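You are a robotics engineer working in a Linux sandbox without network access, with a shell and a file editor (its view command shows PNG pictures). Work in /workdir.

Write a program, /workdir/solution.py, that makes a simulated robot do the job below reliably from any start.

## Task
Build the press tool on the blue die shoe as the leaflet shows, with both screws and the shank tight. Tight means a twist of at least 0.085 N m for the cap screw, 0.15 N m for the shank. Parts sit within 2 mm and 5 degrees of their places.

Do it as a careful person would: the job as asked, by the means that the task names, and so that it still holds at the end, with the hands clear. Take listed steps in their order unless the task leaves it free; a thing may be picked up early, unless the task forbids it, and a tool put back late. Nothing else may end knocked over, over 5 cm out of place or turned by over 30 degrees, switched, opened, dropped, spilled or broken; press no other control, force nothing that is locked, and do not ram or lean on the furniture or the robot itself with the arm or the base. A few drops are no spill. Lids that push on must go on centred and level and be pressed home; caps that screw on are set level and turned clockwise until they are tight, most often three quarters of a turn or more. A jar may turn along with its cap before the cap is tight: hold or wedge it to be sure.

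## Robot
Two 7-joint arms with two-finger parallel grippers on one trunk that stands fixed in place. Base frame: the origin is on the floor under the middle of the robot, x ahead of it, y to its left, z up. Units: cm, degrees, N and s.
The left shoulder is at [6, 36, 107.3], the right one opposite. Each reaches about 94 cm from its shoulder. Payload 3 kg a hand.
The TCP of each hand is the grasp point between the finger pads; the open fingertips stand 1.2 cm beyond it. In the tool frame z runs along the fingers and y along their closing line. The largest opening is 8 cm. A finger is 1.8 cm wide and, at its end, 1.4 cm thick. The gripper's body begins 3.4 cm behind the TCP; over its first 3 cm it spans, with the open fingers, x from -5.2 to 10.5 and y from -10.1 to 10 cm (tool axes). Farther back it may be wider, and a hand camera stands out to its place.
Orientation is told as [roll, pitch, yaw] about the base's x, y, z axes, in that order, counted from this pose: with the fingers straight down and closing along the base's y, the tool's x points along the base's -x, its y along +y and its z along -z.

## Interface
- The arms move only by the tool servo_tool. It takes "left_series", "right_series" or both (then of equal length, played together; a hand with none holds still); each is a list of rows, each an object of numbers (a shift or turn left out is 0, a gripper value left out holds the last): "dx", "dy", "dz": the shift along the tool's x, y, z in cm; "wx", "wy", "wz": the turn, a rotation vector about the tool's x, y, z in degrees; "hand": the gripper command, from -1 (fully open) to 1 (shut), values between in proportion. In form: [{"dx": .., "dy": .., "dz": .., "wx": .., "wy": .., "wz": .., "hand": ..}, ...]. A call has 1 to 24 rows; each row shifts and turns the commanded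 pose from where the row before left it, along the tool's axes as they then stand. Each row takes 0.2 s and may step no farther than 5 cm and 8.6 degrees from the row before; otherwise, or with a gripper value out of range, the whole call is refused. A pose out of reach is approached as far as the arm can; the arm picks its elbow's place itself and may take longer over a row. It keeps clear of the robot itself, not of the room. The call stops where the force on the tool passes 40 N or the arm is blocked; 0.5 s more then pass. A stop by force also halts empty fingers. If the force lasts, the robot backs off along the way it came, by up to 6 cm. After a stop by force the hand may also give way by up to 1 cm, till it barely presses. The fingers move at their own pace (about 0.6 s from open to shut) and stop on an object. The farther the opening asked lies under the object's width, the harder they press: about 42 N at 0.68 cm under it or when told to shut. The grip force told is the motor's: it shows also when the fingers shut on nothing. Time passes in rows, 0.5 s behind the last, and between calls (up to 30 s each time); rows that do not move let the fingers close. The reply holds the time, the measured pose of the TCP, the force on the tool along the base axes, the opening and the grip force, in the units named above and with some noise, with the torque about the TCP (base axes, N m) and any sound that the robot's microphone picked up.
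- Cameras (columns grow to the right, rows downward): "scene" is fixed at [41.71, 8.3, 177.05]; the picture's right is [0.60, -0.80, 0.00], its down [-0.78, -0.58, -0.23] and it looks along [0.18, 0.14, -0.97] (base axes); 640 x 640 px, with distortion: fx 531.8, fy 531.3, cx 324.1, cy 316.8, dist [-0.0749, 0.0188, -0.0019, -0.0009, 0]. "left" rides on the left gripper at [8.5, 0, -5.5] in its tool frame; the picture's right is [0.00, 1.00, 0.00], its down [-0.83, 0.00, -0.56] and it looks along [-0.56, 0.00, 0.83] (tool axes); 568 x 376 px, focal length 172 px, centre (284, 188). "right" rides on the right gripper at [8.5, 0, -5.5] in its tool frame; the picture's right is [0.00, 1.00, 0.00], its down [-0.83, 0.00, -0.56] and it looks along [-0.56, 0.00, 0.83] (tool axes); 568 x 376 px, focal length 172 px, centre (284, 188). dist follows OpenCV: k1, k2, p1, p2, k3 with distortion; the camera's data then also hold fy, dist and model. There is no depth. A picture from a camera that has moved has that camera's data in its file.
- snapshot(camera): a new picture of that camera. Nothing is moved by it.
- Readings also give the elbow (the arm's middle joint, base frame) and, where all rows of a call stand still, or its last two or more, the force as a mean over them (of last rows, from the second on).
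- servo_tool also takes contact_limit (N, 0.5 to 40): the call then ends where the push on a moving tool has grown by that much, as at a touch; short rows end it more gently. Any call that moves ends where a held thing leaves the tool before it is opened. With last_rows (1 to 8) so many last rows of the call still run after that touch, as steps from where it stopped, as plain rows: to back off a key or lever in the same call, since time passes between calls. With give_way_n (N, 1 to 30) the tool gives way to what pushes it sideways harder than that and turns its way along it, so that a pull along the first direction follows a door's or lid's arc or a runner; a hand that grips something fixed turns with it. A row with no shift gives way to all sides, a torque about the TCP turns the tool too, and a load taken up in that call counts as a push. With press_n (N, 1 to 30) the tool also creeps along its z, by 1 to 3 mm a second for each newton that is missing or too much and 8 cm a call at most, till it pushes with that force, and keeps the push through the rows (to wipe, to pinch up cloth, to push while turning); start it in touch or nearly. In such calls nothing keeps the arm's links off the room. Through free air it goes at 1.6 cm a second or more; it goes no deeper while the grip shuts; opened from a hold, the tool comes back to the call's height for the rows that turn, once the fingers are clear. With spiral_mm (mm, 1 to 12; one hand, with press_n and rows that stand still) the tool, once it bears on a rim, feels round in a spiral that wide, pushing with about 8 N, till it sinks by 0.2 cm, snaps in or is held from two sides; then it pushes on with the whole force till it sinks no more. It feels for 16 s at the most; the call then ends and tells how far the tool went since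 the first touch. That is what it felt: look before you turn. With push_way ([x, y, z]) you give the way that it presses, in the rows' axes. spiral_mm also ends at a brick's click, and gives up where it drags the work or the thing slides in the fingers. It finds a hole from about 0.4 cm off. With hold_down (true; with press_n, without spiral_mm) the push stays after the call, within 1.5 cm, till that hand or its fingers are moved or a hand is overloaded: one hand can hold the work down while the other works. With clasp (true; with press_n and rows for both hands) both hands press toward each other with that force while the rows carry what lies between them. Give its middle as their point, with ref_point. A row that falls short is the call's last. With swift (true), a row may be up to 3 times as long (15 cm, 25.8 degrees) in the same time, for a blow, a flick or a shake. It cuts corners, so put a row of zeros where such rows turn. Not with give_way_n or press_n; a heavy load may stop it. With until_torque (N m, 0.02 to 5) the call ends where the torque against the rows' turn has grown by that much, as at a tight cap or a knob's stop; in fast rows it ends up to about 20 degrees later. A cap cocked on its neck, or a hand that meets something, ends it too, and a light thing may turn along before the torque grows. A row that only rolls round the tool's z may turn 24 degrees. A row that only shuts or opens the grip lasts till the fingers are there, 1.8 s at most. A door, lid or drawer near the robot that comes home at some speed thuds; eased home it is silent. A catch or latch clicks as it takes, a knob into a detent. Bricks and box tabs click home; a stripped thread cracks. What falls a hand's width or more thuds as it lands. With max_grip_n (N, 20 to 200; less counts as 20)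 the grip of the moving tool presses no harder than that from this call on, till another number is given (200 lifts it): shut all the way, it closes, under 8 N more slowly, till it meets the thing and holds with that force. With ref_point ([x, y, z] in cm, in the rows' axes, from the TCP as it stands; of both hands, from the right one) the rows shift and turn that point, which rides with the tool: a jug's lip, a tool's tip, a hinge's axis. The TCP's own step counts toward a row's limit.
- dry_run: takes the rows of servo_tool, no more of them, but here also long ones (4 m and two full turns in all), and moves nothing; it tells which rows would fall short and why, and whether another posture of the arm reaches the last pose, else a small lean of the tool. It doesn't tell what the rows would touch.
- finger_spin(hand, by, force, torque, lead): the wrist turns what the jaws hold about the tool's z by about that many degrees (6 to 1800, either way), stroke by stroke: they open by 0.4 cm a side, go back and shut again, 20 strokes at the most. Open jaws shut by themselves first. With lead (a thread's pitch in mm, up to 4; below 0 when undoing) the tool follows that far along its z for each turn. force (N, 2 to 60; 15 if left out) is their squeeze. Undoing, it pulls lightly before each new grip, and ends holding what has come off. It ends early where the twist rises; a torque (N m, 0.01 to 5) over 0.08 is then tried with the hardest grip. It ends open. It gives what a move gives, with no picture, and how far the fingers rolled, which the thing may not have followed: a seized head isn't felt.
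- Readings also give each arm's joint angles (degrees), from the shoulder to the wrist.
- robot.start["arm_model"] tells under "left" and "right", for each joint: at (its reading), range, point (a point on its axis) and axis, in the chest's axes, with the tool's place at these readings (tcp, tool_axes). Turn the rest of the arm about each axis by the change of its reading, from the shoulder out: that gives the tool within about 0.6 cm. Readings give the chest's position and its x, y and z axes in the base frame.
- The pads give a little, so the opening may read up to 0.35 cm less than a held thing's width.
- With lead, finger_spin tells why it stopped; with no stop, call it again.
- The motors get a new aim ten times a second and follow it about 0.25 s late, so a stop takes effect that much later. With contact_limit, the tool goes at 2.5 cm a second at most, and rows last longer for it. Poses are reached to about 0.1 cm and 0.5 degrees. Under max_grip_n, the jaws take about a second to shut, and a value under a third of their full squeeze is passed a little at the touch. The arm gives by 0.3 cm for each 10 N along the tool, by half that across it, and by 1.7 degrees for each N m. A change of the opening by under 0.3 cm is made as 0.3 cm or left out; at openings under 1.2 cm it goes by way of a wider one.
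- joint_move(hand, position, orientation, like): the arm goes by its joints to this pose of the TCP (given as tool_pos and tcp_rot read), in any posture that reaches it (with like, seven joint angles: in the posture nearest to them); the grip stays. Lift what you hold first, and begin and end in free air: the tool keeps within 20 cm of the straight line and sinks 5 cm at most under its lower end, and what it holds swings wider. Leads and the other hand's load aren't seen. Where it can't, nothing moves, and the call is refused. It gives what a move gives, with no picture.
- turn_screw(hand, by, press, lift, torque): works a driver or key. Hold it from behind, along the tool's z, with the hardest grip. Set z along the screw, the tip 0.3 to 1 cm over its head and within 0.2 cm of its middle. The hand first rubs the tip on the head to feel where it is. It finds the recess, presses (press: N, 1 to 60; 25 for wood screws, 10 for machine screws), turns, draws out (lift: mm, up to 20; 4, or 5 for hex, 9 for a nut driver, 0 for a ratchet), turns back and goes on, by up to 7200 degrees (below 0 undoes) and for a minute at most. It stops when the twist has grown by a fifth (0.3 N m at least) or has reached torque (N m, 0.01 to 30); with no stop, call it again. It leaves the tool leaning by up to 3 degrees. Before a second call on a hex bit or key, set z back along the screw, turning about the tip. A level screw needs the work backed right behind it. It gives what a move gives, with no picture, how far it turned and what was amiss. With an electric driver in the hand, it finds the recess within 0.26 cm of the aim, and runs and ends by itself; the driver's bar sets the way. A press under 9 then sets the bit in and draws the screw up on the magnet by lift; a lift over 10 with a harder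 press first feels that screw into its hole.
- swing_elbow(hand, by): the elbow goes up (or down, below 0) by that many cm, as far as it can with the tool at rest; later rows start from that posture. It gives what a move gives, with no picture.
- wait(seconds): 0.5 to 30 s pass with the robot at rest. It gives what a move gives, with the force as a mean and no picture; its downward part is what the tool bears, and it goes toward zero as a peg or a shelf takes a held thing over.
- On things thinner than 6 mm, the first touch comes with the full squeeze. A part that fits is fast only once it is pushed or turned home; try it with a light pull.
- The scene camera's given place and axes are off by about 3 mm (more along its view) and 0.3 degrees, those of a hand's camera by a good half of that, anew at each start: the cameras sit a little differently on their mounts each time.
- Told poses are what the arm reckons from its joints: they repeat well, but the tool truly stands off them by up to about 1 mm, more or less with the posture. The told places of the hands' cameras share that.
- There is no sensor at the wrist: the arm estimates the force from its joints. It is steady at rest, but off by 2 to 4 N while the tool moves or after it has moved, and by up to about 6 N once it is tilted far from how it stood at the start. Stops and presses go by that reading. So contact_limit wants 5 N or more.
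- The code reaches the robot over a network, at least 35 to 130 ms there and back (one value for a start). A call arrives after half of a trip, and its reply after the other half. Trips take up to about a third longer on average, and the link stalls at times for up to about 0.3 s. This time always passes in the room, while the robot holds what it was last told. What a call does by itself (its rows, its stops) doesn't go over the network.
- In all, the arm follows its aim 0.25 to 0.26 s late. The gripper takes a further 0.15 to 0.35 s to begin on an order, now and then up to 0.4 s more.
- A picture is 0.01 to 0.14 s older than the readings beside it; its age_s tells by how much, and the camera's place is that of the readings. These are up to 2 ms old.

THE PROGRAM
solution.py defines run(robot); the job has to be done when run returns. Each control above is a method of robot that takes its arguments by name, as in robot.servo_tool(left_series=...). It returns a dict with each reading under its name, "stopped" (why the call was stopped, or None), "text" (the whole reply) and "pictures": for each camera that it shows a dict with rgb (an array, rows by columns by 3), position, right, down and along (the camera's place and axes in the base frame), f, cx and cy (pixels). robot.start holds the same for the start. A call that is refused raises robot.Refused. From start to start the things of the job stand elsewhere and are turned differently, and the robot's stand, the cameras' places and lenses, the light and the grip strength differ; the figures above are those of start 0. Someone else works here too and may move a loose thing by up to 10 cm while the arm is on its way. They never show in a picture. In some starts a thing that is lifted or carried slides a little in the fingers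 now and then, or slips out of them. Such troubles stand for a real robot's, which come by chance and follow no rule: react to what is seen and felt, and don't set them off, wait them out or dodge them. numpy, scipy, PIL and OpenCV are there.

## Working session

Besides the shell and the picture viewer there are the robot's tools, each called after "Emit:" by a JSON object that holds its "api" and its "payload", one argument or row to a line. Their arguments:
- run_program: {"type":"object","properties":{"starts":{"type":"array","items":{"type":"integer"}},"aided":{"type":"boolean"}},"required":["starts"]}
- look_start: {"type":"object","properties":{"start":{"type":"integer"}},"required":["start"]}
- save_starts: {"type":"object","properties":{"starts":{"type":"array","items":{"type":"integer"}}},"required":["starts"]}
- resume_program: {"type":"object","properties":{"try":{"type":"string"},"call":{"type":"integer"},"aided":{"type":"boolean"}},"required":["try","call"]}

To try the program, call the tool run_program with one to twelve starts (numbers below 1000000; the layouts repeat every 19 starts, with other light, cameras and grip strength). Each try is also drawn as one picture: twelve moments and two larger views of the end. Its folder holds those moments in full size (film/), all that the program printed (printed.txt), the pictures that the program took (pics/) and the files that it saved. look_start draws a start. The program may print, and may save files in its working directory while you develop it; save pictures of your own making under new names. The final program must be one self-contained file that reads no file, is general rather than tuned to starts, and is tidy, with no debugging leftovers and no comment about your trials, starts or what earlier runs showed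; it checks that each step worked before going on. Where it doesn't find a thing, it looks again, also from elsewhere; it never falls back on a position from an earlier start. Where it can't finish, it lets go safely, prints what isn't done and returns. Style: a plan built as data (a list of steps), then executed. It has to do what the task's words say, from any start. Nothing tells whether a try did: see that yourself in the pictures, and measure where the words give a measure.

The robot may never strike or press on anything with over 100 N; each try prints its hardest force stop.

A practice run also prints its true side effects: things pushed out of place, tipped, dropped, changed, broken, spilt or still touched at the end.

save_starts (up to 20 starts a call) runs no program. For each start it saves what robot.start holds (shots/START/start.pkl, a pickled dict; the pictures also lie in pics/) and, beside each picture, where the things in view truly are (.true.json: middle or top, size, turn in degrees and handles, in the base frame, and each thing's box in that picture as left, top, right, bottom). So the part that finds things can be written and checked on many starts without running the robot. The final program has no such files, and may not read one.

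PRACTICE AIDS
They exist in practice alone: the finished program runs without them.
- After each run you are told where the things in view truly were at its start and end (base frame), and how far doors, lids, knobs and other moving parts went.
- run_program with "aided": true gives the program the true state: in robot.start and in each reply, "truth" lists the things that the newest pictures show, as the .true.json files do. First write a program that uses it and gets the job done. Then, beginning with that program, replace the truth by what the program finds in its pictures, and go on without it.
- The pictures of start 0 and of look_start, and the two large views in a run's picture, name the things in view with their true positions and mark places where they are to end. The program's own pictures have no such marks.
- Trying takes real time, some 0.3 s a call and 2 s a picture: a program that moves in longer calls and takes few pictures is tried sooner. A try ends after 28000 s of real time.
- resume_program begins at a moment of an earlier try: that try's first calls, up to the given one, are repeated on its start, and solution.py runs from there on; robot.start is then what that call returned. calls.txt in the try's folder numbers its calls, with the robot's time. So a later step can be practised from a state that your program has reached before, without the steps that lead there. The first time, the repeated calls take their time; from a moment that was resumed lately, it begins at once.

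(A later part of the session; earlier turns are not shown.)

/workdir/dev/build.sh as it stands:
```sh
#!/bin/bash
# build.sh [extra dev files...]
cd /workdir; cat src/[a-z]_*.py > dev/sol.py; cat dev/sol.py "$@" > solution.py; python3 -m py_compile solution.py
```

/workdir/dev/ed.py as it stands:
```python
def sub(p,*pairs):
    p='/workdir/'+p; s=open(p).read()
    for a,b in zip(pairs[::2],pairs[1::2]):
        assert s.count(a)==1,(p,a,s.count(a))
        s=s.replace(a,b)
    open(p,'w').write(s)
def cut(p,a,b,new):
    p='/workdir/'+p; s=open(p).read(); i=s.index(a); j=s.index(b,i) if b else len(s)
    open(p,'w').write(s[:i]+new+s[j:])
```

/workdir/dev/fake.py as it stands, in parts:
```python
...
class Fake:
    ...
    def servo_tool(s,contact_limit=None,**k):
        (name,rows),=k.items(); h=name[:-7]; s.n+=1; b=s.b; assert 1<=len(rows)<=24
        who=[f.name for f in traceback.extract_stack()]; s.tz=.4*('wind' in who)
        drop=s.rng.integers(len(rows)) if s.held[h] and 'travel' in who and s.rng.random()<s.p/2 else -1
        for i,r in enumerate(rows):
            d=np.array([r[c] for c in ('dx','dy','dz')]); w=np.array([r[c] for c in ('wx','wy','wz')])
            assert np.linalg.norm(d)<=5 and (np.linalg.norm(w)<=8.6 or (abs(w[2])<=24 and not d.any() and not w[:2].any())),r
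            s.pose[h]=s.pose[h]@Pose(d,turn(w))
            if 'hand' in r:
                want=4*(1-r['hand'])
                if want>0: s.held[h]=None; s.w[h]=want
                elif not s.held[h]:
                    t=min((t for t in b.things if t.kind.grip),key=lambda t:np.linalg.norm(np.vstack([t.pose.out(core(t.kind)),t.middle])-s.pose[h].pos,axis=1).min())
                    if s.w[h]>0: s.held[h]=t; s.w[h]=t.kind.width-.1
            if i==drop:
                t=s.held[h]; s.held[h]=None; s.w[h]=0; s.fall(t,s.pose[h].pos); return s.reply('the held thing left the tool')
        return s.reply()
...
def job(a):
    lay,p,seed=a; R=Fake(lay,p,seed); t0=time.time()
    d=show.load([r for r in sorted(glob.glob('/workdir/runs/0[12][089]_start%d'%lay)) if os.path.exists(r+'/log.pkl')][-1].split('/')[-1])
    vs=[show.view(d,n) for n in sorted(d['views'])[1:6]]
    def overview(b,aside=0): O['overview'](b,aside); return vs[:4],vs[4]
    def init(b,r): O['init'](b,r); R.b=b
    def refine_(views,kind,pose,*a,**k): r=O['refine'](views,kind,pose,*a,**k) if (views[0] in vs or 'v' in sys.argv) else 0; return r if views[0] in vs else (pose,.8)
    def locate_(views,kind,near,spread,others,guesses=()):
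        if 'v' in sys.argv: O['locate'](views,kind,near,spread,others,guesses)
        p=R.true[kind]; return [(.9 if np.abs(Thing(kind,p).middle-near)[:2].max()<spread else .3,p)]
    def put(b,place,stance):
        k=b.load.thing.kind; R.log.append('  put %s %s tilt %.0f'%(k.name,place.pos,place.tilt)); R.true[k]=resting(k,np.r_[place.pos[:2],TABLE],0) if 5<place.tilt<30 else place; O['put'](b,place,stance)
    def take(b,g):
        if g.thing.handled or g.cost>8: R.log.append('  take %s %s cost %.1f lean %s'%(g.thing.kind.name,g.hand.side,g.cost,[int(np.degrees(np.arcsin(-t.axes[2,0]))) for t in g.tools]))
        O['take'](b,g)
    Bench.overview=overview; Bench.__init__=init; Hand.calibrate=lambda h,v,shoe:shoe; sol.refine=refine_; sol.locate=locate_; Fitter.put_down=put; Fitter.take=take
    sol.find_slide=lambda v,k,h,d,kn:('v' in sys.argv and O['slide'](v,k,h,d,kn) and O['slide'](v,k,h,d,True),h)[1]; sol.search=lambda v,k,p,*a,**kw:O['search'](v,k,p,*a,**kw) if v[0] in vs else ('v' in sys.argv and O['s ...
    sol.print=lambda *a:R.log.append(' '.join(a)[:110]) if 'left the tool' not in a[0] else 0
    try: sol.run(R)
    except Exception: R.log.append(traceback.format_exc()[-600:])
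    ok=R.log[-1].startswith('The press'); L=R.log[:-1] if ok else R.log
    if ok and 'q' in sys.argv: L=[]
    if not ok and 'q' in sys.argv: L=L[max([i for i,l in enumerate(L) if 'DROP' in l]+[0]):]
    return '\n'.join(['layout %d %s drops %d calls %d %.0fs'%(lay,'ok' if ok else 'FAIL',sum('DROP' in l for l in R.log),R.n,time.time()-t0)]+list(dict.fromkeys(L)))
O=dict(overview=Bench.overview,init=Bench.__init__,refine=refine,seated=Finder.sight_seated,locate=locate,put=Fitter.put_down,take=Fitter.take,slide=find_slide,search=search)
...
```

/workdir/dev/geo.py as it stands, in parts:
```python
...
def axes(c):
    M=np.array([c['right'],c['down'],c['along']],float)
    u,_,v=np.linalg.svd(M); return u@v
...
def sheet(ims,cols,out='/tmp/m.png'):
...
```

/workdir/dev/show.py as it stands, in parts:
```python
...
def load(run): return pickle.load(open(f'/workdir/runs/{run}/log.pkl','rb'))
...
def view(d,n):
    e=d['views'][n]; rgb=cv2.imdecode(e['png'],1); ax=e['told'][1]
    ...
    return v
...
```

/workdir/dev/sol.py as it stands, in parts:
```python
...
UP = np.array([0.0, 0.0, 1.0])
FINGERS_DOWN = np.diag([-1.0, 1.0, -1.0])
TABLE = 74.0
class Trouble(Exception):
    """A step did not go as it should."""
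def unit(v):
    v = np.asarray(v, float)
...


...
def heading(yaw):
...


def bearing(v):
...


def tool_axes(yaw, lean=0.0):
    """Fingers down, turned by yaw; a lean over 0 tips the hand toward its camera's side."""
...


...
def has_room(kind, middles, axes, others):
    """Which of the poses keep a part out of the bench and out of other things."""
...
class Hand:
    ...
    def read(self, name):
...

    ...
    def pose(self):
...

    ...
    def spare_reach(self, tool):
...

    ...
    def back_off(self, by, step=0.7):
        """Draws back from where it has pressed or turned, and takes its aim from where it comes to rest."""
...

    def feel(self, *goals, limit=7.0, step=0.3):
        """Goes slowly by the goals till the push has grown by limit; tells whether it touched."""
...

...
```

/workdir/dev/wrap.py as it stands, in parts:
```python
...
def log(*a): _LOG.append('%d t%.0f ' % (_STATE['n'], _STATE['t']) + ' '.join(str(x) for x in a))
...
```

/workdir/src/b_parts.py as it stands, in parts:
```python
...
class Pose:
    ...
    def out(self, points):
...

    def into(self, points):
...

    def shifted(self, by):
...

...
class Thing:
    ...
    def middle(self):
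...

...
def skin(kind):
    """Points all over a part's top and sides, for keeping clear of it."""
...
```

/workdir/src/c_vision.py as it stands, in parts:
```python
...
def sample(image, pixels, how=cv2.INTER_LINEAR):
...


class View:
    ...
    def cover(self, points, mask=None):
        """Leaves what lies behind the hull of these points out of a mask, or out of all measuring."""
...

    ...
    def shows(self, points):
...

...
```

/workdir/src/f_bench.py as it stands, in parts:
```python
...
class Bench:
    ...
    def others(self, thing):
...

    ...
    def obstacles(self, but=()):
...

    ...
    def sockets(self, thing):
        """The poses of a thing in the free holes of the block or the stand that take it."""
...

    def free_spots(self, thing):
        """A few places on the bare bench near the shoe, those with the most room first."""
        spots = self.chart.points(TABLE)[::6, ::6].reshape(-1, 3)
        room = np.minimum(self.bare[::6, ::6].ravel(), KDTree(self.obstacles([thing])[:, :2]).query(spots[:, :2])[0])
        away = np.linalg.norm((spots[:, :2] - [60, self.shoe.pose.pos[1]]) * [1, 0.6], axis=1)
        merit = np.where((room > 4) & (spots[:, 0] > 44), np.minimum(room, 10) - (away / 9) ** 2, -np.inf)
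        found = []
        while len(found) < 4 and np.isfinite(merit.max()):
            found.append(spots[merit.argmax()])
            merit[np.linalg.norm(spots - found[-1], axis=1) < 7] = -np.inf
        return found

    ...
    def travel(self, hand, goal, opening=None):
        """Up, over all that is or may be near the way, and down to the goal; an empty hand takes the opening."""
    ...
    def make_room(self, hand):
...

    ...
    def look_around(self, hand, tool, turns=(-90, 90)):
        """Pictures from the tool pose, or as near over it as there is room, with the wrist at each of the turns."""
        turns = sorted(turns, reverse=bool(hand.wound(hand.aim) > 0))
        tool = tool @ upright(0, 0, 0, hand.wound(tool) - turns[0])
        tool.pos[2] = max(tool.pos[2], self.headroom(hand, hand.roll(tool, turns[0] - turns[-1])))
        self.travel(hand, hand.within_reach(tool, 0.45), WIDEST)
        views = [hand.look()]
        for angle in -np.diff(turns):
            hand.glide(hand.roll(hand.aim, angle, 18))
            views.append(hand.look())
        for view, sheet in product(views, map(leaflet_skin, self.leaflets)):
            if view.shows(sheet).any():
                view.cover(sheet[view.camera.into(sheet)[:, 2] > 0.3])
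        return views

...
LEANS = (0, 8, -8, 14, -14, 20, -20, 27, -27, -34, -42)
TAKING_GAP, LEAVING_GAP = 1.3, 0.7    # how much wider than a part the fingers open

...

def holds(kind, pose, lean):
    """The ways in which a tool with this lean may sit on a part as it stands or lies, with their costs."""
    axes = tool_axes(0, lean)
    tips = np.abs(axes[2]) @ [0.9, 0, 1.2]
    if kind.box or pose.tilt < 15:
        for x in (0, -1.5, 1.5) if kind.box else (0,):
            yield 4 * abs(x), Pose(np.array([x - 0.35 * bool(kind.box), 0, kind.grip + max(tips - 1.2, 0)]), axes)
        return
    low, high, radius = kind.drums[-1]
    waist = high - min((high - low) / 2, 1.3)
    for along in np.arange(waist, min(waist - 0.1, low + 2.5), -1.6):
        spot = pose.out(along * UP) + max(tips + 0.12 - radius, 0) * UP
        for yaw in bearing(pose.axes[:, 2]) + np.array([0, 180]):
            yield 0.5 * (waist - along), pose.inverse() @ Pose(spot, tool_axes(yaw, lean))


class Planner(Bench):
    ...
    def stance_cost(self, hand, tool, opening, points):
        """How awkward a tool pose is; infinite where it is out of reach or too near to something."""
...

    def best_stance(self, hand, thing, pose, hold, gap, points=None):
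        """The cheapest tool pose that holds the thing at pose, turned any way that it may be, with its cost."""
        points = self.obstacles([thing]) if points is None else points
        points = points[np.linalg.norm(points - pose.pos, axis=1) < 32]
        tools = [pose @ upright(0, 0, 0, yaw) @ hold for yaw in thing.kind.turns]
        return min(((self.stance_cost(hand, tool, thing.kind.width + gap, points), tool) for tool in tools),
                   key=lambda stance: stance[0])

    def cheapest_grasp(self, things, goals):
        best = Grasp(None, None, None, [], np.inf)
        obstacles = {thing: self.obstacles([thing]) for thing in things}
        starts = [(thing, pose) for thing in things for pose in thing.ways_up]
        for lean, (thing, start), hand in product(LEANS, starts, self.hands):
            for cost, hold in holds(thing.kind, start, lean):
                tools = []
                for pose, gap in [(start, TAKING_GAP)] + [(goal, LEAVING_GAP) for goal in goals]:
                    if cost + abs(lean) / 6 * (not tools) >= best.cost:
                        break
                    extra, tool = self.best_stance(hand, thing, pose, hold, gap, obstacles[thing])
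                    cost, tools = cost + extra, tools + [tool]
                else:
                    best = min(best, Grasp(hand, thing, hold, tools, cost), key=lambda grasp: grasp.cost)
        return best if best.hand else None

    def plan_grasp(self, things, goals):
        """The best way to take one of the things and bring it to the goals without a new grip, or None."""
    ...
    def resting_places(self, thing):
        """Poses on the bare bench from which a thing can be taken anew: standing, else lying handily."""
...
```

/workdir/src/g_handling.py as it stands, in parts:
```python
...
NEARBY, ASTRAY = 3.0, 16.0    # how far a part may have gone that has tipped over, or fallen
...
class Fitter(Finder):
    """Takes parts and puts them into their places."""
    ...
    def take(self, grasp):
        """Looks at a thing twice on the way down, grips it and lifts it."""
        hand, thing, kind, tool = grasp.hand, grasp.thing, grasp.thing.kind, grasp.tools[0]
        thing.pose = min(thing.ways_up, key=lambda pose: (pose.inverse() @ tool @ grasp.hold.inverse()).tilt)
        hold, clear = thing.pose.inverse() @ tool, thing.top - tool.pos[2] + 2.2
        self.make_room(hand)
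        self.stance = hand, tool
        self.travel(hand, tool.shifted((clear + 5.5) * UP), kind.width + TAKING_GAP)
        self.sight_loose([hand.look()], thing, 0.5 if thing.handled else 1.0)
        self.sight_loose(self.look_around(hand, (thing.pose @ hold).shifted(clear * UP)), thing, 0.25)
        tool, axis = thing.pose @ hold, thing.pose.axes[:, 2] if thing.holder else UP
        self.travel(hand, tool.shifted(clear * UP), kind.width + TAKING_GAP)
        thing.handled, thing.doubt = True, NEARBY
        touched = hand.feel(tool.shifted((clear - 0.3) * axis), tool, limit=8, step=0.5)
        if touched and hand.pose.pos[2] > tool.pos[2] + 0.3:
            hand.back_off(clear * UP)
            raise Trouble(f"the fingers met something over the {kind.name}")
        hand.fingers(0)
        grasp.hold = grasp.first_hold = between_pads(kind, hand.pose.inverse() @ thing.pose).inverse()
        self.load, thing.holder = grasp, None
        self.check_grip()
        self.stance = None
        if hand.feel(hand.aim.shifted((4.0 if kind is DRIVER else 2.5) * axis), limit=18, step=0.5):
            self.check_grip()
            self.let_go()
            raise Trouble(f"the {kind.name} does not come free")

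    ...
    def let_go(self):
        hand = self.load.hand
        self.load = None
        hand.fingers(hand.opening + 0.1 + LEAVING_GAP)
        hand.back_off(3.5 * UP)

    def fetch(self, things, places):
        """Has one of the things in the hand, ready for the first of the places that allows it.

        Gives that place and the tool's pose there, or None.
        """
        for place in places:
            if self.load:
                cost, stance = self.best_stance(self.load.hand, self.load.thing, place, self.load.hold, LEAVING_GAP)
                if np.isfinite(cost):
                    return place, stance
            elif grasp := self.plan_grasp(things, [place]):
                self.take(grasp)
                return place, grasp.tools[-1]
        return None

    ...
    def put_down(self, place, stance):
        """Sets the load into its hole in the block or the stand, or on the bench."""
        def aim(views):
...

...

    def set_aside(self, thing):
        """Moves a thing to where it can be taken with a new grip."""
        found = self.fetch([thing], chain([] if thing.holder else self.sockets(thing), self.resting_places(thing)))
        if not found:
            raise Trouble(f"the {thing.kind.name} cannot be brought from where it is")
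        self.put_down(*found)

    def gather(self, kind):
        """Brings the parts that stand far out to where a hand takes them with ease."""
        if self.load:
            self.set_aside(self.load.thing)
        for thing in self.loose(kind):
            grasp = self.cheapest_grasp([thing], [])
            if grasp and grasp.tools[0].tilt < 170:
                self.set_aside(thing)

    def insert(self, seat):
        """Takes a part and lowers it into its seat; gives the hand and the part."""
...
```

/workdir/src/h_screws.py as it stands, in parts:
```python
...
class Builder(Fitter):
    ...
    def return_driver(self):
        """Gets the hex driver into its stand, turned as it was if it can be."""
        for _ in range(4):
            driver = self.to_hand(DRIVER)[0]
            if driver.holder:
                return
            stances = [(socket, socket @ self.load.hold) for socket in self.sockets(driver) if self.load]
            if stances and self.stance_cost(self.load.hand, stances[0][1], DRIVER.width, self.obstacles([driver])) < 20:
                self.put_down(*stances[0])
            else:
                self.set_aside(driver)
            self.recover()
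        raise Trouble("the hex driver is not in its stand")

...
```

```bash
cd /workdir && python3 - <<'E'
import sys; sys.path.insert(0,'dev')
from ed import *
sub('src/f_bench.py','TAKING_GAP, LEAVING_GAP = 1.3, 0.7    #','GAP = 0.8    #',
'''    def free_spots(self, thing):
''','''    def room_at(self, spots, thing):
        """How far the bench is bare around each spot, but for the thing."""
        bare = sample(self.bare, (spots[:, :2] - self.chart.xy[0, 0]) / self.chart.cell)
        return np.minimum(bare, KDTree(self.obstacles([thing])[:, :2]).query(spots[:, :2])[0])

    def free_spots(self, thing):
''','''np.minimum(self.bare[::6, ::6].ravel(), KDTree(self.obstacles([thing])[:, :2]).query(spots[:, :2])[0])''','self.room_at(spots, thing)',
'''def holds(kind, pose, lean):''','''def tip_depth(lean):
    """How far over a face the TCP is when the fingertips just clear it."""
    return np.abs(heading(lean)) @ [1.2, 0.9, 0] + 0.13


def holds(kind, pose, lean):''',
'''    axes = tool_axes(0, lean)
    tips = np.abs(axes[2]) @ [0.9, 0, 1.2]
    if kind.box or pose.tilt < 15:
        for x in (0, -1.5, 1.5) if kind.box else (0,):
            yield 4 * abs(x), Pose(np.array([x - 0.35 * bool(kind.box), 0, kind.grip + max(tips - 1.2, 0)]), axes)
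        return
''','''    usual = kind.grip + tip_depth(lean) - tip_depth(0)
    if kind.box:
        for x, z in product((0, -1.5, 1.5, -3, 3), np.unique(np.maximum(usual, tip_depth(lean) + [-1, 0, 0.25]))):
            yield 4 * abs(x) + 10 * (z - usual), Pose(np.array([x - 0.35, 0, z]), tool_axes(0, lean))
        return
    if pose.tilt < 15:
        yield 0, Pose(usual * UP, tool_axes(0, lean))
        return
''','max(tips + 0.12 - radius, 0)','max(tip_depth(lean) - radius, 0)',
'def best_stance(self, hand, thing, pose, hold, gap, points=None):','def best_stance(self, hand, thing, pose, hold, points=None):',
'thing.kind.width + gap, points)','thing.kind.width + GAP, points)',
'for pose, gap in [(start, TAKING_GAP)] + [(goal, LEAVING_GAP) for goal in goals]:','for pose in [start, *goals]:',
'pose, hold, gap, obstacles[thing])','pose, hold, obstacles[thing])')
open('src/f_bench.py','a').write('''
    def pushes(self, thing):
        """Level shifts that would bring a thing into the open and within easy reach, best first."""
        lengthwise, steps = bearing(thing.pose.axes[:, 0 if thing.kind.box else 2]), np.arange(1, 13)[:, None]
        shifts = np.array([steps * heading(lengthwise + angle) for angle in range(0, 360, 15)])
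        middles = thing.middle + shifts.reshape(-1, 3)
        free = has_room(thing.kind, middles, np.tile(thing.pose.axes, (len(middles), 1, 1)), self.others(thing))
        shifts = shifts[:, 2::3][np.logical_and.accumulate(free.reshape(shifts.shape[:2]), 1)[:, 2::3]]
        spare = [max(hand.spare_reach(Pose(thing.middle + shift + 9 * UP, FINGERS_DOWN)) for hand in self.hands)
                 for shift in shifts]
        merit = np.minimum(self.room_at(thing.middle + shifts, thing), 6) + np.minimum(spare, 3)
        return shifts[np.argsort(0.2 * np.linalg.norm(shifts, axis=1) - merit)]

    def plan_push(self, thing):
        """A hand, the poses through which its shut fingertips push a thing into the open, and the thing's shift."""
        body, points = thing.pose.out(skin(thing.kind)), self.obstacles([thing])
        points = points[np.linalg.norm(points - thing.middle, axis=1) < 40]
        with_body, under = np.vstack([points, body]), np.r_[thing.middle[:2], max(body[:, 2].min(), TABLE)]
        for shift in self.pushes(thing):
            way, plans = unit(shift), []
            rear = under + ((body - under) @ way).min() * way
            for hand, yaw, lean, aside in product(self.hands, range(0, 360, 90), LEANS, (0, -0.7, 0.7)):
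                tool = Pose(rear + aside * np.cross(UP, way) + tip_depth(lean) * UP, tool_axes(bearing(way) + yaw, lean))
                path = [tool.shifted(by) for by in np.linspace(-(2 + abs(lean) / 40) * way, shift - 1.2 * way, 8)]
                cost = 3 * abs(aside) + self.stance_cost(hand, path[0], 0, with_body)
                if np.isfinite(cost):
                    plans.append((cost, hand, path))
            for _, hand, path in sorted(plans, key=lambda plan: plan[0]):
                if all(np.isfinite(self.stance_cost(hand, tool, 0, points)) for tool in path[1:]):
                    return hand, path, shift
        raise Trouble(f"the {thing.kind.name} cannot be reached where it is")
''')
s=open('src/g_handling.py').read().replace('TAKING_GAP','GAP').replace('self.load.hold, LEAVING_GAP)','self.load.hold)').replace('hand.opening + 0.1 + LEAVING_GAP','hand.opening + GAP'); open('src/g_handling.py','w').write(s)
s=open('src/h_screws.py').read().replace('TAKING_GAP','1.3'); open('src/h_screws.py','w').write(s)
cut('src/g_handling.py','    def set_aside(self, thing):','    def gather(','''    def push(self, thing):
        """Pushes a thing that cannot be gripped where it is into the open."""
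        hand, path, shift = self.plan_push(thing)
        self.make_room(hand)
        self.stance = hand, path[0]
        self.travel(hand, path[0].shifted(4 * UP), 0)
        if hand.feel(path[0], limit=8, step=0.5):
            hand.back_off(0.25 * UP)
        thing.handled, thing.doubt = True, NEARBY
        hand.feel(hand.aim.shifted(path[-1].pos - path[0].pos), limit=10, step=0.5)
        hand.back_off(UP - 0.6 * unit(shift))
        thing.pose = thing.pose.shifted(shift)

    def set_aside(self, thing):
        """Moves a thing to where it can be taken with a new grip."""
        places = chain([] if thing.holder else self.sockets(thing), self.resting_places(thing))
        found = (self.load or self.plan_grasp([thing], [])) and self.fetch([thing], places)
        if found:
            self.put_down(*found)
        elif self.load or thing.holder:
            raise Trouble(f"the {thing.kind.name} cannot be brought from where it is")
        else:
            self.push(thing)

''')
sub('dev/fake.py',"    def take(b,g):","""    def push(b,t):
        O['push'](b,t); R.true[t.kind]=t.pose; h,tool=b.stance; R.log.append('  push %s to %s %s lean %.0f'%(t.kind.name,t.middle,h.side,180-tool.tilt))
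    Fitter.push=push
    def take(b,g):""","O=dict(","O=dict(push=Fitter.push,","elif not s.held[h]:","elif 'push' in who: s.w[h]=0\n                elif not s.held[h]:",
"'layout %d %s drops %d calls %d %.0fs'%(lay,'ok' if ok else 'FAIL',sum('DROP' in l for l in R.log),","'layout %d %s drops %d pushes %d calls %d %.0fs'%(lay,'ok' if ok else 'FAIL',sum('DROP' in l for l in R.log),sum(' push ' in l for l in R.log),")
E
dev/build.sh dev/wrap.py && timeout 570 python3 dev/fake.py all 0.1 1 q
```

```text
layout 0 FAIL drops 4 pushes 0 calls 306 102s
  DROP punch at [71.2  2.2 74. ] tilt 86
put in the right punch: the punch cannot be reached where it is
Not done: put in the right punch; put in the clamp bridge; put in the left cap screw; put in the right cap scr
layout 1 FAIL drops 7 pushes 3 calls 554 93s
  DROP cap screw at [66.2 -7.9 74. ] tilt 85
put in the right cap screw: the cap screw cannot be reached where it is
Not done: put in the right cap screw; line up the bridge; run down the left cap screw; run down the right cap 
layout 2 ok drops 2 pushes 3 calls 665 35s
layout 3 ok drops 2 pushes 0 calls 577 19s
layout 4 ok drops 5 pushes 1 calls 640 29s
layout 5 ok drops 3 pushes 1 calls 629 30s
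layout 6 ok drops 3 pushes 0 calls 578 23s
layout 7 ok drops 2 pushes 2 calls 587 28s
layout 8 FAIL drops 1 pushes 1 calls 58 16s
  DROP guide pillar at [55.5  0.4 74. ] tilt 90
  push guide pillar to [ 56.  -11.6  74.7] left lean 27
  take guide pillar right cost 25.8 lean [-26, 63]
^^^^^^^^
  File "/workdir/dev/sol.py", line 1619, in bring
    views = self.look_around(hand, stance.shifted((entry + 2.3) * UP))
  File "/workdir/dev/sol.py", line 1216, in look_around
    view.cover(sheet[view.camera.into(sheet)[:, 2] > 0.3])
    ~~~~~~~~~~^^^^^^^^^^^^^^^^^^^^^^^^^^^^^^^^^^^^^^^^^^^^
  File "/workdir/dev/sol.py", line 343, in cover
    cv2.fillConvexPoly(mask, hull, 0)
    ~~~~~~~~~~~~~~~~~~^^^^^^^^^^^^^^^
cv2.error: OpenCV(4.12.0) /io/opencv/modules/imgproc/src/drawing.cpp:2404: error: (-215:Assertion failed) points.checkVector(2, CV_32S) >= 0 in function 'fillConvexPoly'


layout 9 ok drops 3 pushes 0 calls 566 17s
layout 10 ok drops 0 pushes 0 calls 522 13s
layout 11 ok drops 4 pushes 1 calls 611 22s
layout 12 FAIL drops 2 pushes 0 calls 449 46s
  DROP hex driver at [92.2 -6.1 74. ] tilt 90
tighten the left cap screw: the hex driver cannot be reached where it is
Not done: tighten the left cap screw; tighten the right cap screw; put the hex driver back; put in the shank; 
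layout 13 ok drops 0 pushes 0 calls 550 16s
layout 14 ok drops 8 pushes 6 calls 906 59s
layout 15 ok drops 5 pushes 4 calls 693 25s
layout 16 ok drops 3 pushes 2 calls 573 16s
layout 17 ok drops 1 pushes 0 calls 522 16s
layout 18 ok drops 1 pushes 0 calls 545 17s
```

```bash
cd /workdir && python3 - <<'E'
import sys; sys.path.insert(0,'dev')
from ed import *
sub('src/f_bench.py','''            if view.shows(sheet).any():
                view.cover(sheet[view.camera.into(sheet)[:, 2] > 0.3])
''','''            ahead = sheet[view.camera.into(sheet)[:, 2] > 0.3]
            if view.shows(ahead).any():
                view.cover(ahead)
''')
E
dev/build.sh dev/wrap.py; mkdir -p bak/src_026 && cp src/*.py bak/src_026/; (python3 dev/fake.py all 0.1 2 q > /tmp/f2.txt; python3 dev/fake.py all 0.12 3 q > /tmp/f3.txt) > /dev/null 2>&1 &
sleep 1; echo started
```

```text
started
```

Emit:
{"api": "run_program", "payload": {
  "starts": [23,26,28,29,30,34,35,36,37],
  "aided": true
}}

```text
start 23: the program ran to its end; ended at 1419 s after 809 calls; force stops 0; side effects: none; picture: runs/026_start23/film.png
truly, at the start (base frame, cm): guide pillar middle [56.9, 23.2, 79.3], turned -80.0 degrees; die bush middle [77.5, 27.1, 75.1], turned -74.0 degrees; die spring middle [48.8, -8.2, 75.5], turned 117.0 degrees; punch middle [57.6, 18.8, 77.3], turned -80.0 degrees; guide pillar middle [52.1, 22.4, 79.3], turned -80.0 degrees; die bush middle [53.6, -15.6, 75.1], turned 5.0 degrees; die spring middle [68.9, 15.6, 75.5], turned -125.0 degrees; punch middle [52.9, 18.0, 77.3], turned -80.0 degrees; stripper plate middle [56.1, -33.9, 75.8], turned -80.0 degrees; punch plate middle [63.2, -32.7, 76.0], turned -80.0 degrees; clamp bridge middle [70.3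, -31.5, 76.3], turned -80.0 degrees; cap screw middle [58.3, 14.9, 76.7], turned -80.0 degrees; cap screw middle [53.5, 14.1, 76.7], turned -80.0 degrees; shank middle [56.7, 9.5, 77.6], turned -80.0 degrees; white tool block middle [55.7, 15.4, 75.3], turned -80.0 degrees; wooden rest middle [63.2, -32.7, 74.7], turned -80.0 degrees
truly, at the end (base frame, cm): guide pillar middle [66.0, -6.8, 79.0], turned -124.0 degrees; die spring middle [66.0, -6.8, 80.0], turned 125.0 degrees; guide pillar middle [66.0, -19.2, 79.0], turned -124.0 degrees; die spring middle [66.0, -19.2, 80.0], turned -125.0 degrees; stripper plate middle [66.0, -13.0, 78.1], turned -89.0 degrees; punch plate middle [66.0, -13.0, 82.1], turned -90.0 degrees; clamp bridge middle [66.0, -13.0, 83.6], turned -90.0 degrees; cap screw middle [66.0, -9.3, 83.6], turned -136.0 degrees; cap screw middle [66.0, -16.7, 83.6], turned -154.0 degrees; shank middle [66.0, -13.0, 85.6], turned -87.0 degrees; hex driver middle [73.5, -47.0, 80.9], turned -76.0 degrees; wheel guard middle [70.0, 73.0, 85.6], turned -90.0 degrees; new wheel middle [65.0, 52.0, 75.6], turned -90.0 degrees; worn wheel middle [70.0, 73.0, 83.0], turned -90.0 degrees; driver stand middle [73.3, -47.0, 76.0], turned -76.0 degrees; wooden rest middle [63.2, -32.7, 74.7], turned -80.0 degrees
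806 The press tool is built.
809 END pi0.0 pi0.0 bu? bu? pl0.0y1 sp0.0 sp0.0 pl0.0y0 pu? pu? br0.0y0 sc0.0 sc0.0 sh0.0

start 26: the program ran to its end; ended at 1497 s after 858 calls; force stops 0; side effects: none; picture: runs/026_start26/film.png
truly, at the start (base frame, cm): guide pillar middle [56.2, 31.6, 79.3], turned -115.0 degrees; die bush middle [52.9, 10.0, 75.1], turned 76.0 degrees; die spring middle [69.8, 6.6, 75.5], turned 34.0 degrees; punch middle [54.3, 27.6, 77.3], turned -115.0 degrees; guide pillar middle [51.9, 33.7, 79.3], turned -115.0 degrees; die bush middle [54.3, 1.1, 75.1], turned -19.0 degrees; die spring middle [49.5, -1.9, 75.5], turned 17.0 degrees; punch middle [49.9, 29.6, 77.3], turned -115.0 degrees; stripper plate middle [48.1, -18.4, 75.8], turned -108.0 degrees; punch plate middle [54.9, -20.6, 76.0], turned -108.0 degrees; clamp bridge middle [61.7, -22.9, 76.3], turned -108.0 degrees; cap screw middle [52.6, 24.0, 76.7], turned -115.0 degrees; cap screw middle [48.2, 26.0, 76.7], turned -115.0 degrees; shank middle [48.3, 20.4, 77.6], turned -115.0 degrees; white tool block middle [50.8, 25.9, 75.3], turned -115.0 degrees; wooden rest middle [54.9, -20.6, 74.7], turned -108.0 degrees
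truly, at the end (base frame, cm): guide pillar middle [61.0, -4.2, 79.0], turned -146.0 degrees; die spring middle [61.0, -4.2, 80.0], turned 81.0 degrees; guide pillar middle [61.0, 8.2, 79.0], turned -146.0 degrees; die spring middle [61.0, 8.2, 80.0], turned 67.0 degrees; stripper plate middle [61.0, 2.0, 78.1], turned -89.0 degrees; punch plate middle [60.9, 1.9, 82.1], turned -90.0 degrees; clamp bridge middle [61.0, 2.0, 83.6], turned -90.0 degrees; cap screw middle [60.9, -1.8, 83.6], turned -178.0 degrees; cap screw middle [60.9, 5.6, 83.6], turned -166.0 degrees; shank middle [61.0, 2.0, 85.6], turned -127.0 degrees; new wheel middle [60.0, 67.0, 75.6], turned -90.0 degrees; wooden rest middle [54.9, -20.6, 74.7], turned -108.0 degrees; hex driver middle [83.4, -24.4, 80.9], turned -109.0 degrees; wheel guard middle [65.0, 88.0, 85.6], turned -90.0 degrees; driver stand middle [83.4, -24.4, 76.0], turned -108.0 degrees; worn wheel middle [65.0, 88.0, 83.0], turned -90.0 degrees
855 The press tool is built.
858 END pi0.0 pi0.0 bu? bu? pl0.0y1 sp0.0 sp0.0 pl0.1y0 pu? pu? br0.0y0 sc0.2 sc0.1 sh0.0

start 28: the program ran to its end; ended at 1660 s after 940 calls; force stops 0; side effects: none; picture: runs/026_start28/film.png
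truly, at the start (base frame, cm): guide pillar middle [54.9, 16.7, 79.3], turned -87.0 degrees; die bush middle [55.4, -7.7, 75.1], turned -20.0 degrees; die spring middle [60.6, 30.5, 75.5], turned -170.0 degrees; punch middle [55.2, 12.2, 77.3], turned -87.0 degrees; guide pillar middle [50.1, 16.5, 79.3], turned -87.0 degrees; die bush middle [75.1, -3.1, 75.1], turned 143.0 degrees; die spring middle [62.0, 2.6, 75.5], turned -152.0 degrees; punch middle [50.4, 12.0, 77.3], turned -87.0 degrees; stripper plate middle [52.6, -42.4, 75.8], turned -83.0 degrees; punch plate middle [59.7, -41.5, 76.0], turned -83.0 degrees; clamp bridge middle [66.9, -40.6, 76.3], turned -83.0 degrees; cap screw middle [55.4, 8.3, 76.7], turned -87.0 degrees; cap screw middle [50.6, 8.0, 76.7], turned -87.0 degrees; shank middle [53.3, 3.1, 77.6], turned -87.0 degrees; white tool block middle [52.9, 9.1, 75.3], turned -87.0 degrees; hex driver middle [77.3, -35.6, 80.9], turned -122.0 degrees
truly, at the end (base frame, cm): guide pillar middle [66.0, -19.2, 79.0], turned -124.0 degrees; die spring middle [66.0, -6.8, 80.0], turned 160.0 degrees; guide pillar middle [66.0, -6.8, 79.0], turned -123.0 degrees; die spring middle [65.9, -19.2, 80.0], turned 138.0 degrees; stripper plate middle [66.0, -13.0, 78.1], turned -90.0 degrees; punch plate middle [66.0, -13.0, 82.1], turned -90.0 degrees; clamp bridge middle [66.0, -13.0, 83.6], turned -90.0 degrees; cap screw middle [66.0, -16.7, 83.6], turned -152.0 degrees; cap screw middle [66.0, -9.3, 83.6], turned -122.0 degrees; shank middle [66.0, -13.0, 85.6], turned -97.0 degrees; wheel guard middle [70.0, 73.0, 85.6], turned -90.0 degrees; new wheel middle [65.0, 52.0, 75.6], turned -90.0 degrees; worn wheel middle [70.0, 73.0, 83.0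], turned -90.0 degrees; wooden rest middle [59.7, -41.5, 74.7], turned -83.0 degrees; hex driver middle [77.3, -36.0, 80.9], turned -122.0 degrees; driver stand middle [77.5, -35.7, 76.0], turned -122.0 degrees
133 put in the left die bush: the die bush is not in the fingers
832 tighten the shank: the shank is not tight yet
869 tighten the shank: the shank is not tight yet
937 The press tool is built.
940 END pi0.0 pi0.0 bu? bu? pl0.0y0 sp0.0 sp0.1 pl0.0y0 pu? pu? br0.0y0 sc0.0 sc0.0 sh0.0

start 29: the program ran to its end; ended at 1704 s after 983 calls; force stops 0; side effects: none; picture: runs/026_start29/film.png
truly, at the start (base frame, cm): guide pillar middle [76.3, 28.8, 79.3], turned -121.0 degrees; die bush middle [87.1, -14.8, 75.1], turned -84.0 degrees; die spring middle [79.7, 7.8, 75.5], turned -120.0 degrees; punch middle [74.0, 24.9, 77.3], turned -121.0 degrees; guide pillar middle [72.2, 31.3, 79.3], turned -121.0 degrees; die bush middle [70.6, 6.4, 75.1], turned -142.0 degrees; die spring middle [61.4, 0.3, 75.5], turned 16.0 degrees; punch middle [69.9, 27.4, 77.3], turned -121.0 degrees; stripper plate middle [61.2, -27.5, 75.8], turned -93.0 degrees; punch plate middle [68.4, -27.9, 76.0], turned -93.0 degrees; clamp bridge middle [75.6, -28.3, 76.3], turned -93.0 degrees; cap screw middle [71.9, 21.5, 76.7], turned -121.0 degrees; cap screw middle [67.8, 24.0, 76.7], turned -121.0 degrees; shank middle [67.3, 18.5, 77.6], turned -121.0 degrees; white tool block middle [70.4, 23.6, 75.3], turned -121.0 degrees; wooden rest middle [68.4, -27.9, 74.7], turned -93.0 degrees
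truly, at the end (base frame, cm): guide pillar middle [70.9, -1.8, 79.0], turned -146.0 degrees; die spring middle [71.0, -14.2, 80.0], turned -116.0 degrees; guide pillar middle [71.0, -14.2, 79.0], turned -101.0 degrees; die spring middle [71.0, -1.8, 80.0], turned -13.0 degrees; stripper plate middle [71.0, -8.0, 78.1], turned -89.0 degrees; punch plate middle [70.9, -8.0, 82.1], turned -90.0 degrees; clamp bridge middle [71.0, -8.0, 83.6], turned -90.0 degrees; cap screw middle [70.9, -4.3, 83.6], turned -177.0 degrees; cap screw middle [71.0, -11.7, 83.6], turned -160.0 degrees; shank middle [71.0, -8.0, 85.6], turned -142.0 degrees; new wheel middle [70.0, 57.0, 75.6], turned -90.0 degrees; hex driver middle [85.7, -37.3, 80.9], turned -99.0 degrees; wheel guard middle [75.0, 78.0, 85.6], turned -90.0 degrees; wooden rest middle [68.4, -27.9, 74.7], turned -93.0 degrees; worn wheel middle [75.0, 78.0, 83.0], turned -90.0 degrees; driver stand middle [85.9, -37.4, 76.0], turned -99.0 degrees
60 fetch each far die bush: the right arm did not get there: stopped in row 13 (right hand): the held thing left the tool
174 put in the left die bush: the die bush is no longer where it was
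980 The press tool is built.
983 END pi0.1 pi0.0 bu? bu? pl0.0y1 sp0.0 sp0.0 pl0.1y0 pu? pu? br0.0y0 sc0.1 sc0.0 sh0.0

start 30: the program ran to its end; ended at 1440 s after 803 calls; force stops 0; side effects: none; picture: runs/026_start30/film.png
truly, at the start (base frame, cm): guide pillar middle [69.5, 39.9, 79.3], turned -74.0 degrees; die bush middle [75.2, -4.7, 75.1], turned -127.0 degrees; die spring middle [49.1, 8.8, 75.5], turned 61.0 degrees; punch middle [70.7, 35.5, 77.3], turned -74.0 degrees; guide pillar middle [64.9, 38.5, 79.3], turned -74.0 degrees; die bush middle [54.2, 16.8, 75.1], turned -138.0 degrees; die spring middle [49.7, 32.1, 75.5], turned 51.0 degrees; punch middle [66.1, 34.2, 77.3], turned -74.0 degrees; stripper plate middle [52.3, -18.7, 75.8], turned -100.0 degrees; punch plate middle [59.4, -19.9, 76.0], turned -100.0 degrees; clamp bridge middle [66.5, -21.2, 76.3], turned -100.0 degrees; cap screw middle [71.9, 31.7, 76.7], turned -74.0 degrees; cap screw middle [67.3, 30.4, 76.7], turned -74.0 degrees; shank middle [71.0, 26.2, 77.6], turned -74.0 degrees; hex driver middle [80.4, -22.5, 80.9], turned -59.0 degrees; white tool block middle [69.3, 32.0, 75.3], turned -74.0 degrees
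truly, at the end (base frame, cm): guide pillar middle [65.9, 8.2, 79.0], turned -101.0 degrees; die spring middle [66.0, -4.2, 80.0], turned 62.0 degrees; guide pillar middle [66.0, -4.2, 79.0], turned -101.0 degrees; die spring middle [65.9, 8.2, 80.0], turned 30.0 degrees; stripper plate middle [66.0, 2.0, 78.1], turned -89.0 degrees; punch plate middle [65.9, 2.0, 82.1], turned -89.0 degrees; clamp bridge middle [66.0, 2.0, 83.6], turned -89.0 degrees; cap screw middle [66.0, -1.7, 83.6], turned -129.0 degrees; cap screw middle [65.9, 5.7, 83.6], turned -122.0 degrees; shank middle [66.0, 2.0, 85.6], turned -88.0 degrees; new wheel middle [65.0, 67.0, 75.6], turned -90.0 degrees; hex driver middle [80.6, -22.1, 80.9], turned -59.0 degrees; wooden rest middle [59.4, -19.9, 74.7], turned -100.0 degrees; driver stand middle [80.5, -22.3, 76.0], turned -59.0 degrees; wheel guard middle [70.0, 88.0, 85.6], turned -90.0 degrees; white tool block middle [69.3, 32.0, 75.3], turned -74.0 degrees
800 The press tool is built.
803 END pi0.1 pi0.0 bu? bu? pl0.0y1 sp0.1 sp0.0 pl0.1y1 pu? pu? br0.0y1 sc0.1 sc0.0 sh0.0

start 34: the program ran to its end; ended at 1522 s after 848 calls; force stops 0; side effects: none; picture: runs/026_start34/film.png
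truly, at the start (base frame, cm): guide pillar middle [51.0, 23.5, 79.3], turned -89.0 degrees; die bush middle [77.0, -2.9, 75.1], turned 8.0 degrees; die spring middle [76.1, 13.7, 75.5], turned -78.0 degrees; punch middle [51.1, 19.0, 77.3], turned -89.0 degrees; guide pillar middle [46.2, 23.4, 79.3], turned -89.0 degrees; die bush middle [73.1, 3.8, 75.1], turned 91.0 degrees; die spring middle [61.0, 3.8, 75.5], turned 106.0 degrees; punch middle [46.3, 18.9, 77.3], turned -89.0 degrees; stripper plate middle [47.6, -30.2, 75.8], turned -82.0 degrees; punch plate middle [54.7, -29.2, 76.0], turned -82.0 degrees; clamp bridge middle [61.8, -28.2, 76.3], turned -82.0 degrees; cap screw middle [51.2, 15.0, 76.7], turned -89.0 degrees; cap screw middle [46.4, 14.9, 76.7], turned -89.0 degrees; shank middle [48.9, 10.0, 77.6], turned -89.0 degrees; wooden rest middle [54.7, -29.2, 74.7], turned -82.0 degrees; hex driver middle [57.9, -42.5, 80.9], turned -82.0 degrees
truly, at the end (base frame, cm): guide pillar middle [56.0, -1.8, 79.0], turned -124.0 degrees; die spring middle [55.9, -14.2, 80.0], turned -119.0 degrees; guide pillar middle [56.0, -14.2, 79.0], turned -124.0 degrees; stripper plate middle [56.0, -8.0, 78.1], turned -90.0 degrees; punch plate middle [55.9, -8.0, 82.1], turned -90.0 degrees; clamp bridge middle [56.0, -8.0, 83.6], turned -90.0 degrees; cap screw middle [55.9, -4.3, 83.6], turned -140.0 degrees; cap screw middle [55.9, -11.7, 83.6], turned -147.0 degrees; shank middle [56.0, -8.0, 85.6], turned -108.0 degrees; hex driver middle [58.1, -42.3, 80.9], turned -81.0 degrees; new wheel middle [55.0, 57.0, 75.6], turned -90.0 degrees; driver stand middle [58.1, -42.3, 76.0], turned -82.0 degrees; wheel guard middle [60.0, 78.0, 85.6], turned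 -90.0 degrees; worn wheel middle [60.0, 78.0, 83.0], turned -90.0 degrees; wooden rest middle [54.7, -29.2, 74.7], turned -82.0 degrees
845 The press tool is built.
848 END pi0.0 pi0.0 bu? bu? pl0.0y0 sp0.0 sp0.1 pl0.1y0 pu? pu? br0.0y0 sc0.1 sc0.1 sh0.0

start 35: the program ran to its end; ended at 1538 s after 841 calls; force stops 0; side effects: none; picture: runs/026_start35/film.png
truly, at the start (base frame, cm): guide pillar middle [66.2, 32.6, 79.3], turned -93.0 degrees; die bush middle [80.7, 8.7, 75.1], turned -176.0 degrees; die spring middle [82.4, 13.4, 75.5], turned 145.0 degrees; punch middle [66.0, 28.1, 77.3], turned -93.0 degrees; guide pillar middle [61.4, 32.8, 79.3], turned -93.0 degrees; die bush middle [57.0, 10.6, 75.1], turned -156.0 degrees; die spring middle [74.3, 30.4, 75.5], turned 111.0 degrees; punch middle [61.2, 28.3, 77.3], turned -93.0 degrees; stripper plate middle [61.7, -21.8, 75.8], turned -77.0 degrees; punch plate middle [68.7, -20.2, 76.0], turned -77.0 degrees; clamp bridge middle [75.7, -18.7, 76.3], turned -77.0 degrees; cap screw middle [65.8, 24.1, 76.7], turned -93.0 degrees; cap screw middle [61.0, 24.3, 76.7], turned -93.0 degrees; shank middle [63.2, 19.2, 77.6], turned -93.0 degrees; wooden rest middle [68.7, -20.2, 74.7], turned -77.0 degrees; hex driver middle [87.6, -28.4, 80.9], turned -82.0 degrees
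truly, at the end (base frame, cm): guide pillar middle [71.0, -4.2, 79.0], turned -124.0 degrees; die spring middle [71.0, -4.2, 80.0], turned 144.0 degrees; guide pillar middle [71.0, 8.2, 79.0], turned -124.0 degrees; die spring middle [71.0, 8.2, 80.0], turned 71.0 degrees; stripper plate middle [71.0, 2.0, 78.1], turned -89.0 degrees; punch plate middle [71.0, 2.0, 82.1], turned -90.0 degrees; clamp bridge middle [71.0, 2.0, 83.6], turned -90.0 degrees; cap screw middle [71.0, 5.7, 83.6], turned -148.0 degrees; cap screw middle [71.0, -1.7, 83.6], turned -160.0 degrees; shank middle [71.0, 2.0, 85.6], turned -94.0 degrees; new wheel middle [70.0, 67.0, 75.6], turned -90.0 degrees; wooden rest middle [68.7, -20.2, 74.7], turned -77.0 degrees; hex driver middle [88.0, -28.1, 80.9], turned -81.0 degrees; driver stand middle [87.8, -28.3, 76.0], turned -82.0 degrees; wheel guard middle [75.0, 88.0, 85.6], turned -90.0 degrees; white tool block middle [63.4, 25.2, 75.3], turned -92.0 degrees
127 put in the left die bush: the die bush is not in the fingers
838 The press tool is built.
841 END pi0.0 pi0.0 bu? bu? pl0.0y1 sp0.0 sp0.0 pl0.0y0 pu? pu? br0.0y0 sc0.0 sc0.0 sh0.0

start 36: the program ran to its end; ended at 1525 s after 844 calls; force stops 0; side effects: none; picture: runs/026_start36/film.png
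truly, at the start (base frame, cm): guide pillar middle [60.4, 40.9, 79.3], turned -100.0 degrees; die bush middle [64.4, 11.9, 75.1], turned -177.0 degrees; die spring middle [63.8, 3.1, 75.5], turned -15.0 degrees; punch middle [59.6, 36.4, 77.3], turned -100.0 degrees; guide pillar middle [55.7, 41.7, 79.3], turned -100.0 degrees; die bush middle [68.6, 6.6, 75.1], turned 154.0 degrees; die spring middle [43.2, 19.2, 75.5], turned -35.0 degrees; punch middle [54.9, 37.3, 77.3], turned -100.0 degrees; stripper plate middle [46.1, -13.7, 75.8], turned -102.0 degrees; punch plate middle [53.1, -15.2, 76.0], turned -102.0 degrees; clamp bridge middle [60.2, -16.7, 76.3], turned -102.0 degrees; cap screw middle [58.9, 32.5, 76.7], turned -100.0 degrees; cap screw middle [54.2, 33.4, 76.7], turned -100.0 degrees; shank middle [55.7, 28.0, 77.6], turned -100.0 degrees; hex driver middle [73.6, -21.5, 80.9], turned -81.0 degrees; white tool block middle [56.7, 33.9, 75.3], turned -100.0 degrees
truly, at the end (base frame, cm): guide pillar middle [56.0, 13.2, 79.0], turned -124.0 degrees; die spring middle [56.0, 0.8, 80.0], turned -75.0 degrees; guide pillar middle [56.0, 0.8, 79.0], turned -146.0 degrees; die spring middle [56.0, 13.2, 80.0], turned -36.0 degrees; stripper plate middle [56.0, 7.0, 78.1], turned -89.0 degrees; punch plate middle [56.0, 7.0, 82.1], turned -90.0 degrees; clamp bridge middle [56.0, 7.0, 83.6], turned -90.0 degrees; cap screw middle [56.0, 10.7, 83.6], turned -160.0 degrees; cap screw middle [56.0, 3.3, 83.6], turned -166.0 degrees; shank middle [56.0, 7.0, 85.6], turned -127.0 degrees; hex driver middle [73.7, -21.4, 80.9], turned -82.0 degrees; new wheel middle [55.0, 72.0, 75.6], turned -90.0 degrees; driver stand middle [73.8, -21.3, 76.0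], turned -81.0 degrees; wooden rest middle [53.1, -15.2, 74.7], turned -102.0 degrees; white tool block middle [56.7, 33.9, 75.3], turned -100.0 degrees; wheel guard middle [60.0, 93.0, 85.6], turned -90.0 degrees
119 put in the left die bush: the die bush is no longer where it was
841 The press tool is built.
844 END pi0.0 pi0.0 bu? bu? pl0.0y1 sp0.0 sp0.0 pl0.0y0 pu0.0 pu0.0 br0.0y0 sc0.0 sc0.0 sh0.0

start 37: the program ran to its end; ended at 1490 s after 881 calls; force stops 0; side effects: none; picture: runs/026_start37/film.png
truly, at the start (base frame, cm): guide pillar middle [64.2, 24.7, 79.3], turned -101.0 degrees; die bush middle [79.3, 4.9, 75.1], turned -60.0 degrees; die spring middle [82.3, -9.5, 75.5], turned 44.0 degrees; punch middle [63.3, 20.3, 77.3], turned -101.0 degrees; guide pillar middle [59.5, 25.7, 79.3], turned -101.0 degrees; die bush middle [78.0, 23.2, 75.1], turned -120.0 degrees; die spring middle [77.8, -2.8, 75.5], turned -82.0 degrees; punch middle [58.6, 21.2, 77.3], turned -101.0 degrees; stripper plate middle [59.7, -34.5, 75.8], turned -86.0 degrees; punch plate middle [66.9, -34.0, 76.0], turned -86.0 degrees; clamp bridge middle [74.1, -33.5, 76.3], turned -86.0 degrees; cap screw middle [62.6, 16.4, 76.7], turned -101.0 degrees; cap screw middle [57.9, 17.3, 76.7], turned -101.0 degrees; shank middle [59.3, 11.9, 77.6], turned -101.0 degrees; white tool block middle [60.4, 17.8, 75.3], turned -101.0 degrees; wooden rest middle [66.9, -34.0, 74.7], turned -86.0 degrees
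truly, at the end (base frame, cm): guide pillar middle [71.0, -14.2, 79.0], turned -79.0 degrees; die spring middle [71.0, -14.2, 80.0], turned 74.0 degrees; guide pillar middle [71.0, -1.8, 79.0], turned -124.0 degrees; die spring middle [71.0, -1.8, 80.0], turned -30.0 degrees; stripper plate middle [71.0, -8.0, 78.1], turned -90.0 degrees; punch plate middle [71.0, -8.1, 82.1], turned -90.0 degrees; clamp bridge middle [71.0, -8.0, 83.6], turned -90.0 degrees; cap screw middle [71.0, -4.4, 83.6], turned -159.0 degrees; cap screw middle [71.0, -11.8, 83.6], turned -154.0 degrees; shank middle [71.0, -8.0, 85.6], turned -108.0 degrees; new wheel middle [70.0, 57.0, 75.6], turned -90.0 degrees; wooden rest middle [66.9, -34.0, 74.7], turned -86.0 degrees; wheel guard middle [75.0, 78.0, 85.6], turned -90.0 degrees; worn wheel middle [75.0, 78.0, 83.0], turned -90.0 degrees; hex driver middle [83.9, -28.4, 80.9], turned -83.0 degrees; driver stand middle [83.9, -28.4, 76.0], turned -84.0 degrees
878 The press tool is built.
881 END pi0.0 pi0.0 bu? bu? pl0.0y0 sp0.0 sp0.0 pl0.1y0 pu? pu? br0.0y0 sc0.1 sc0.1 sh0.0
```

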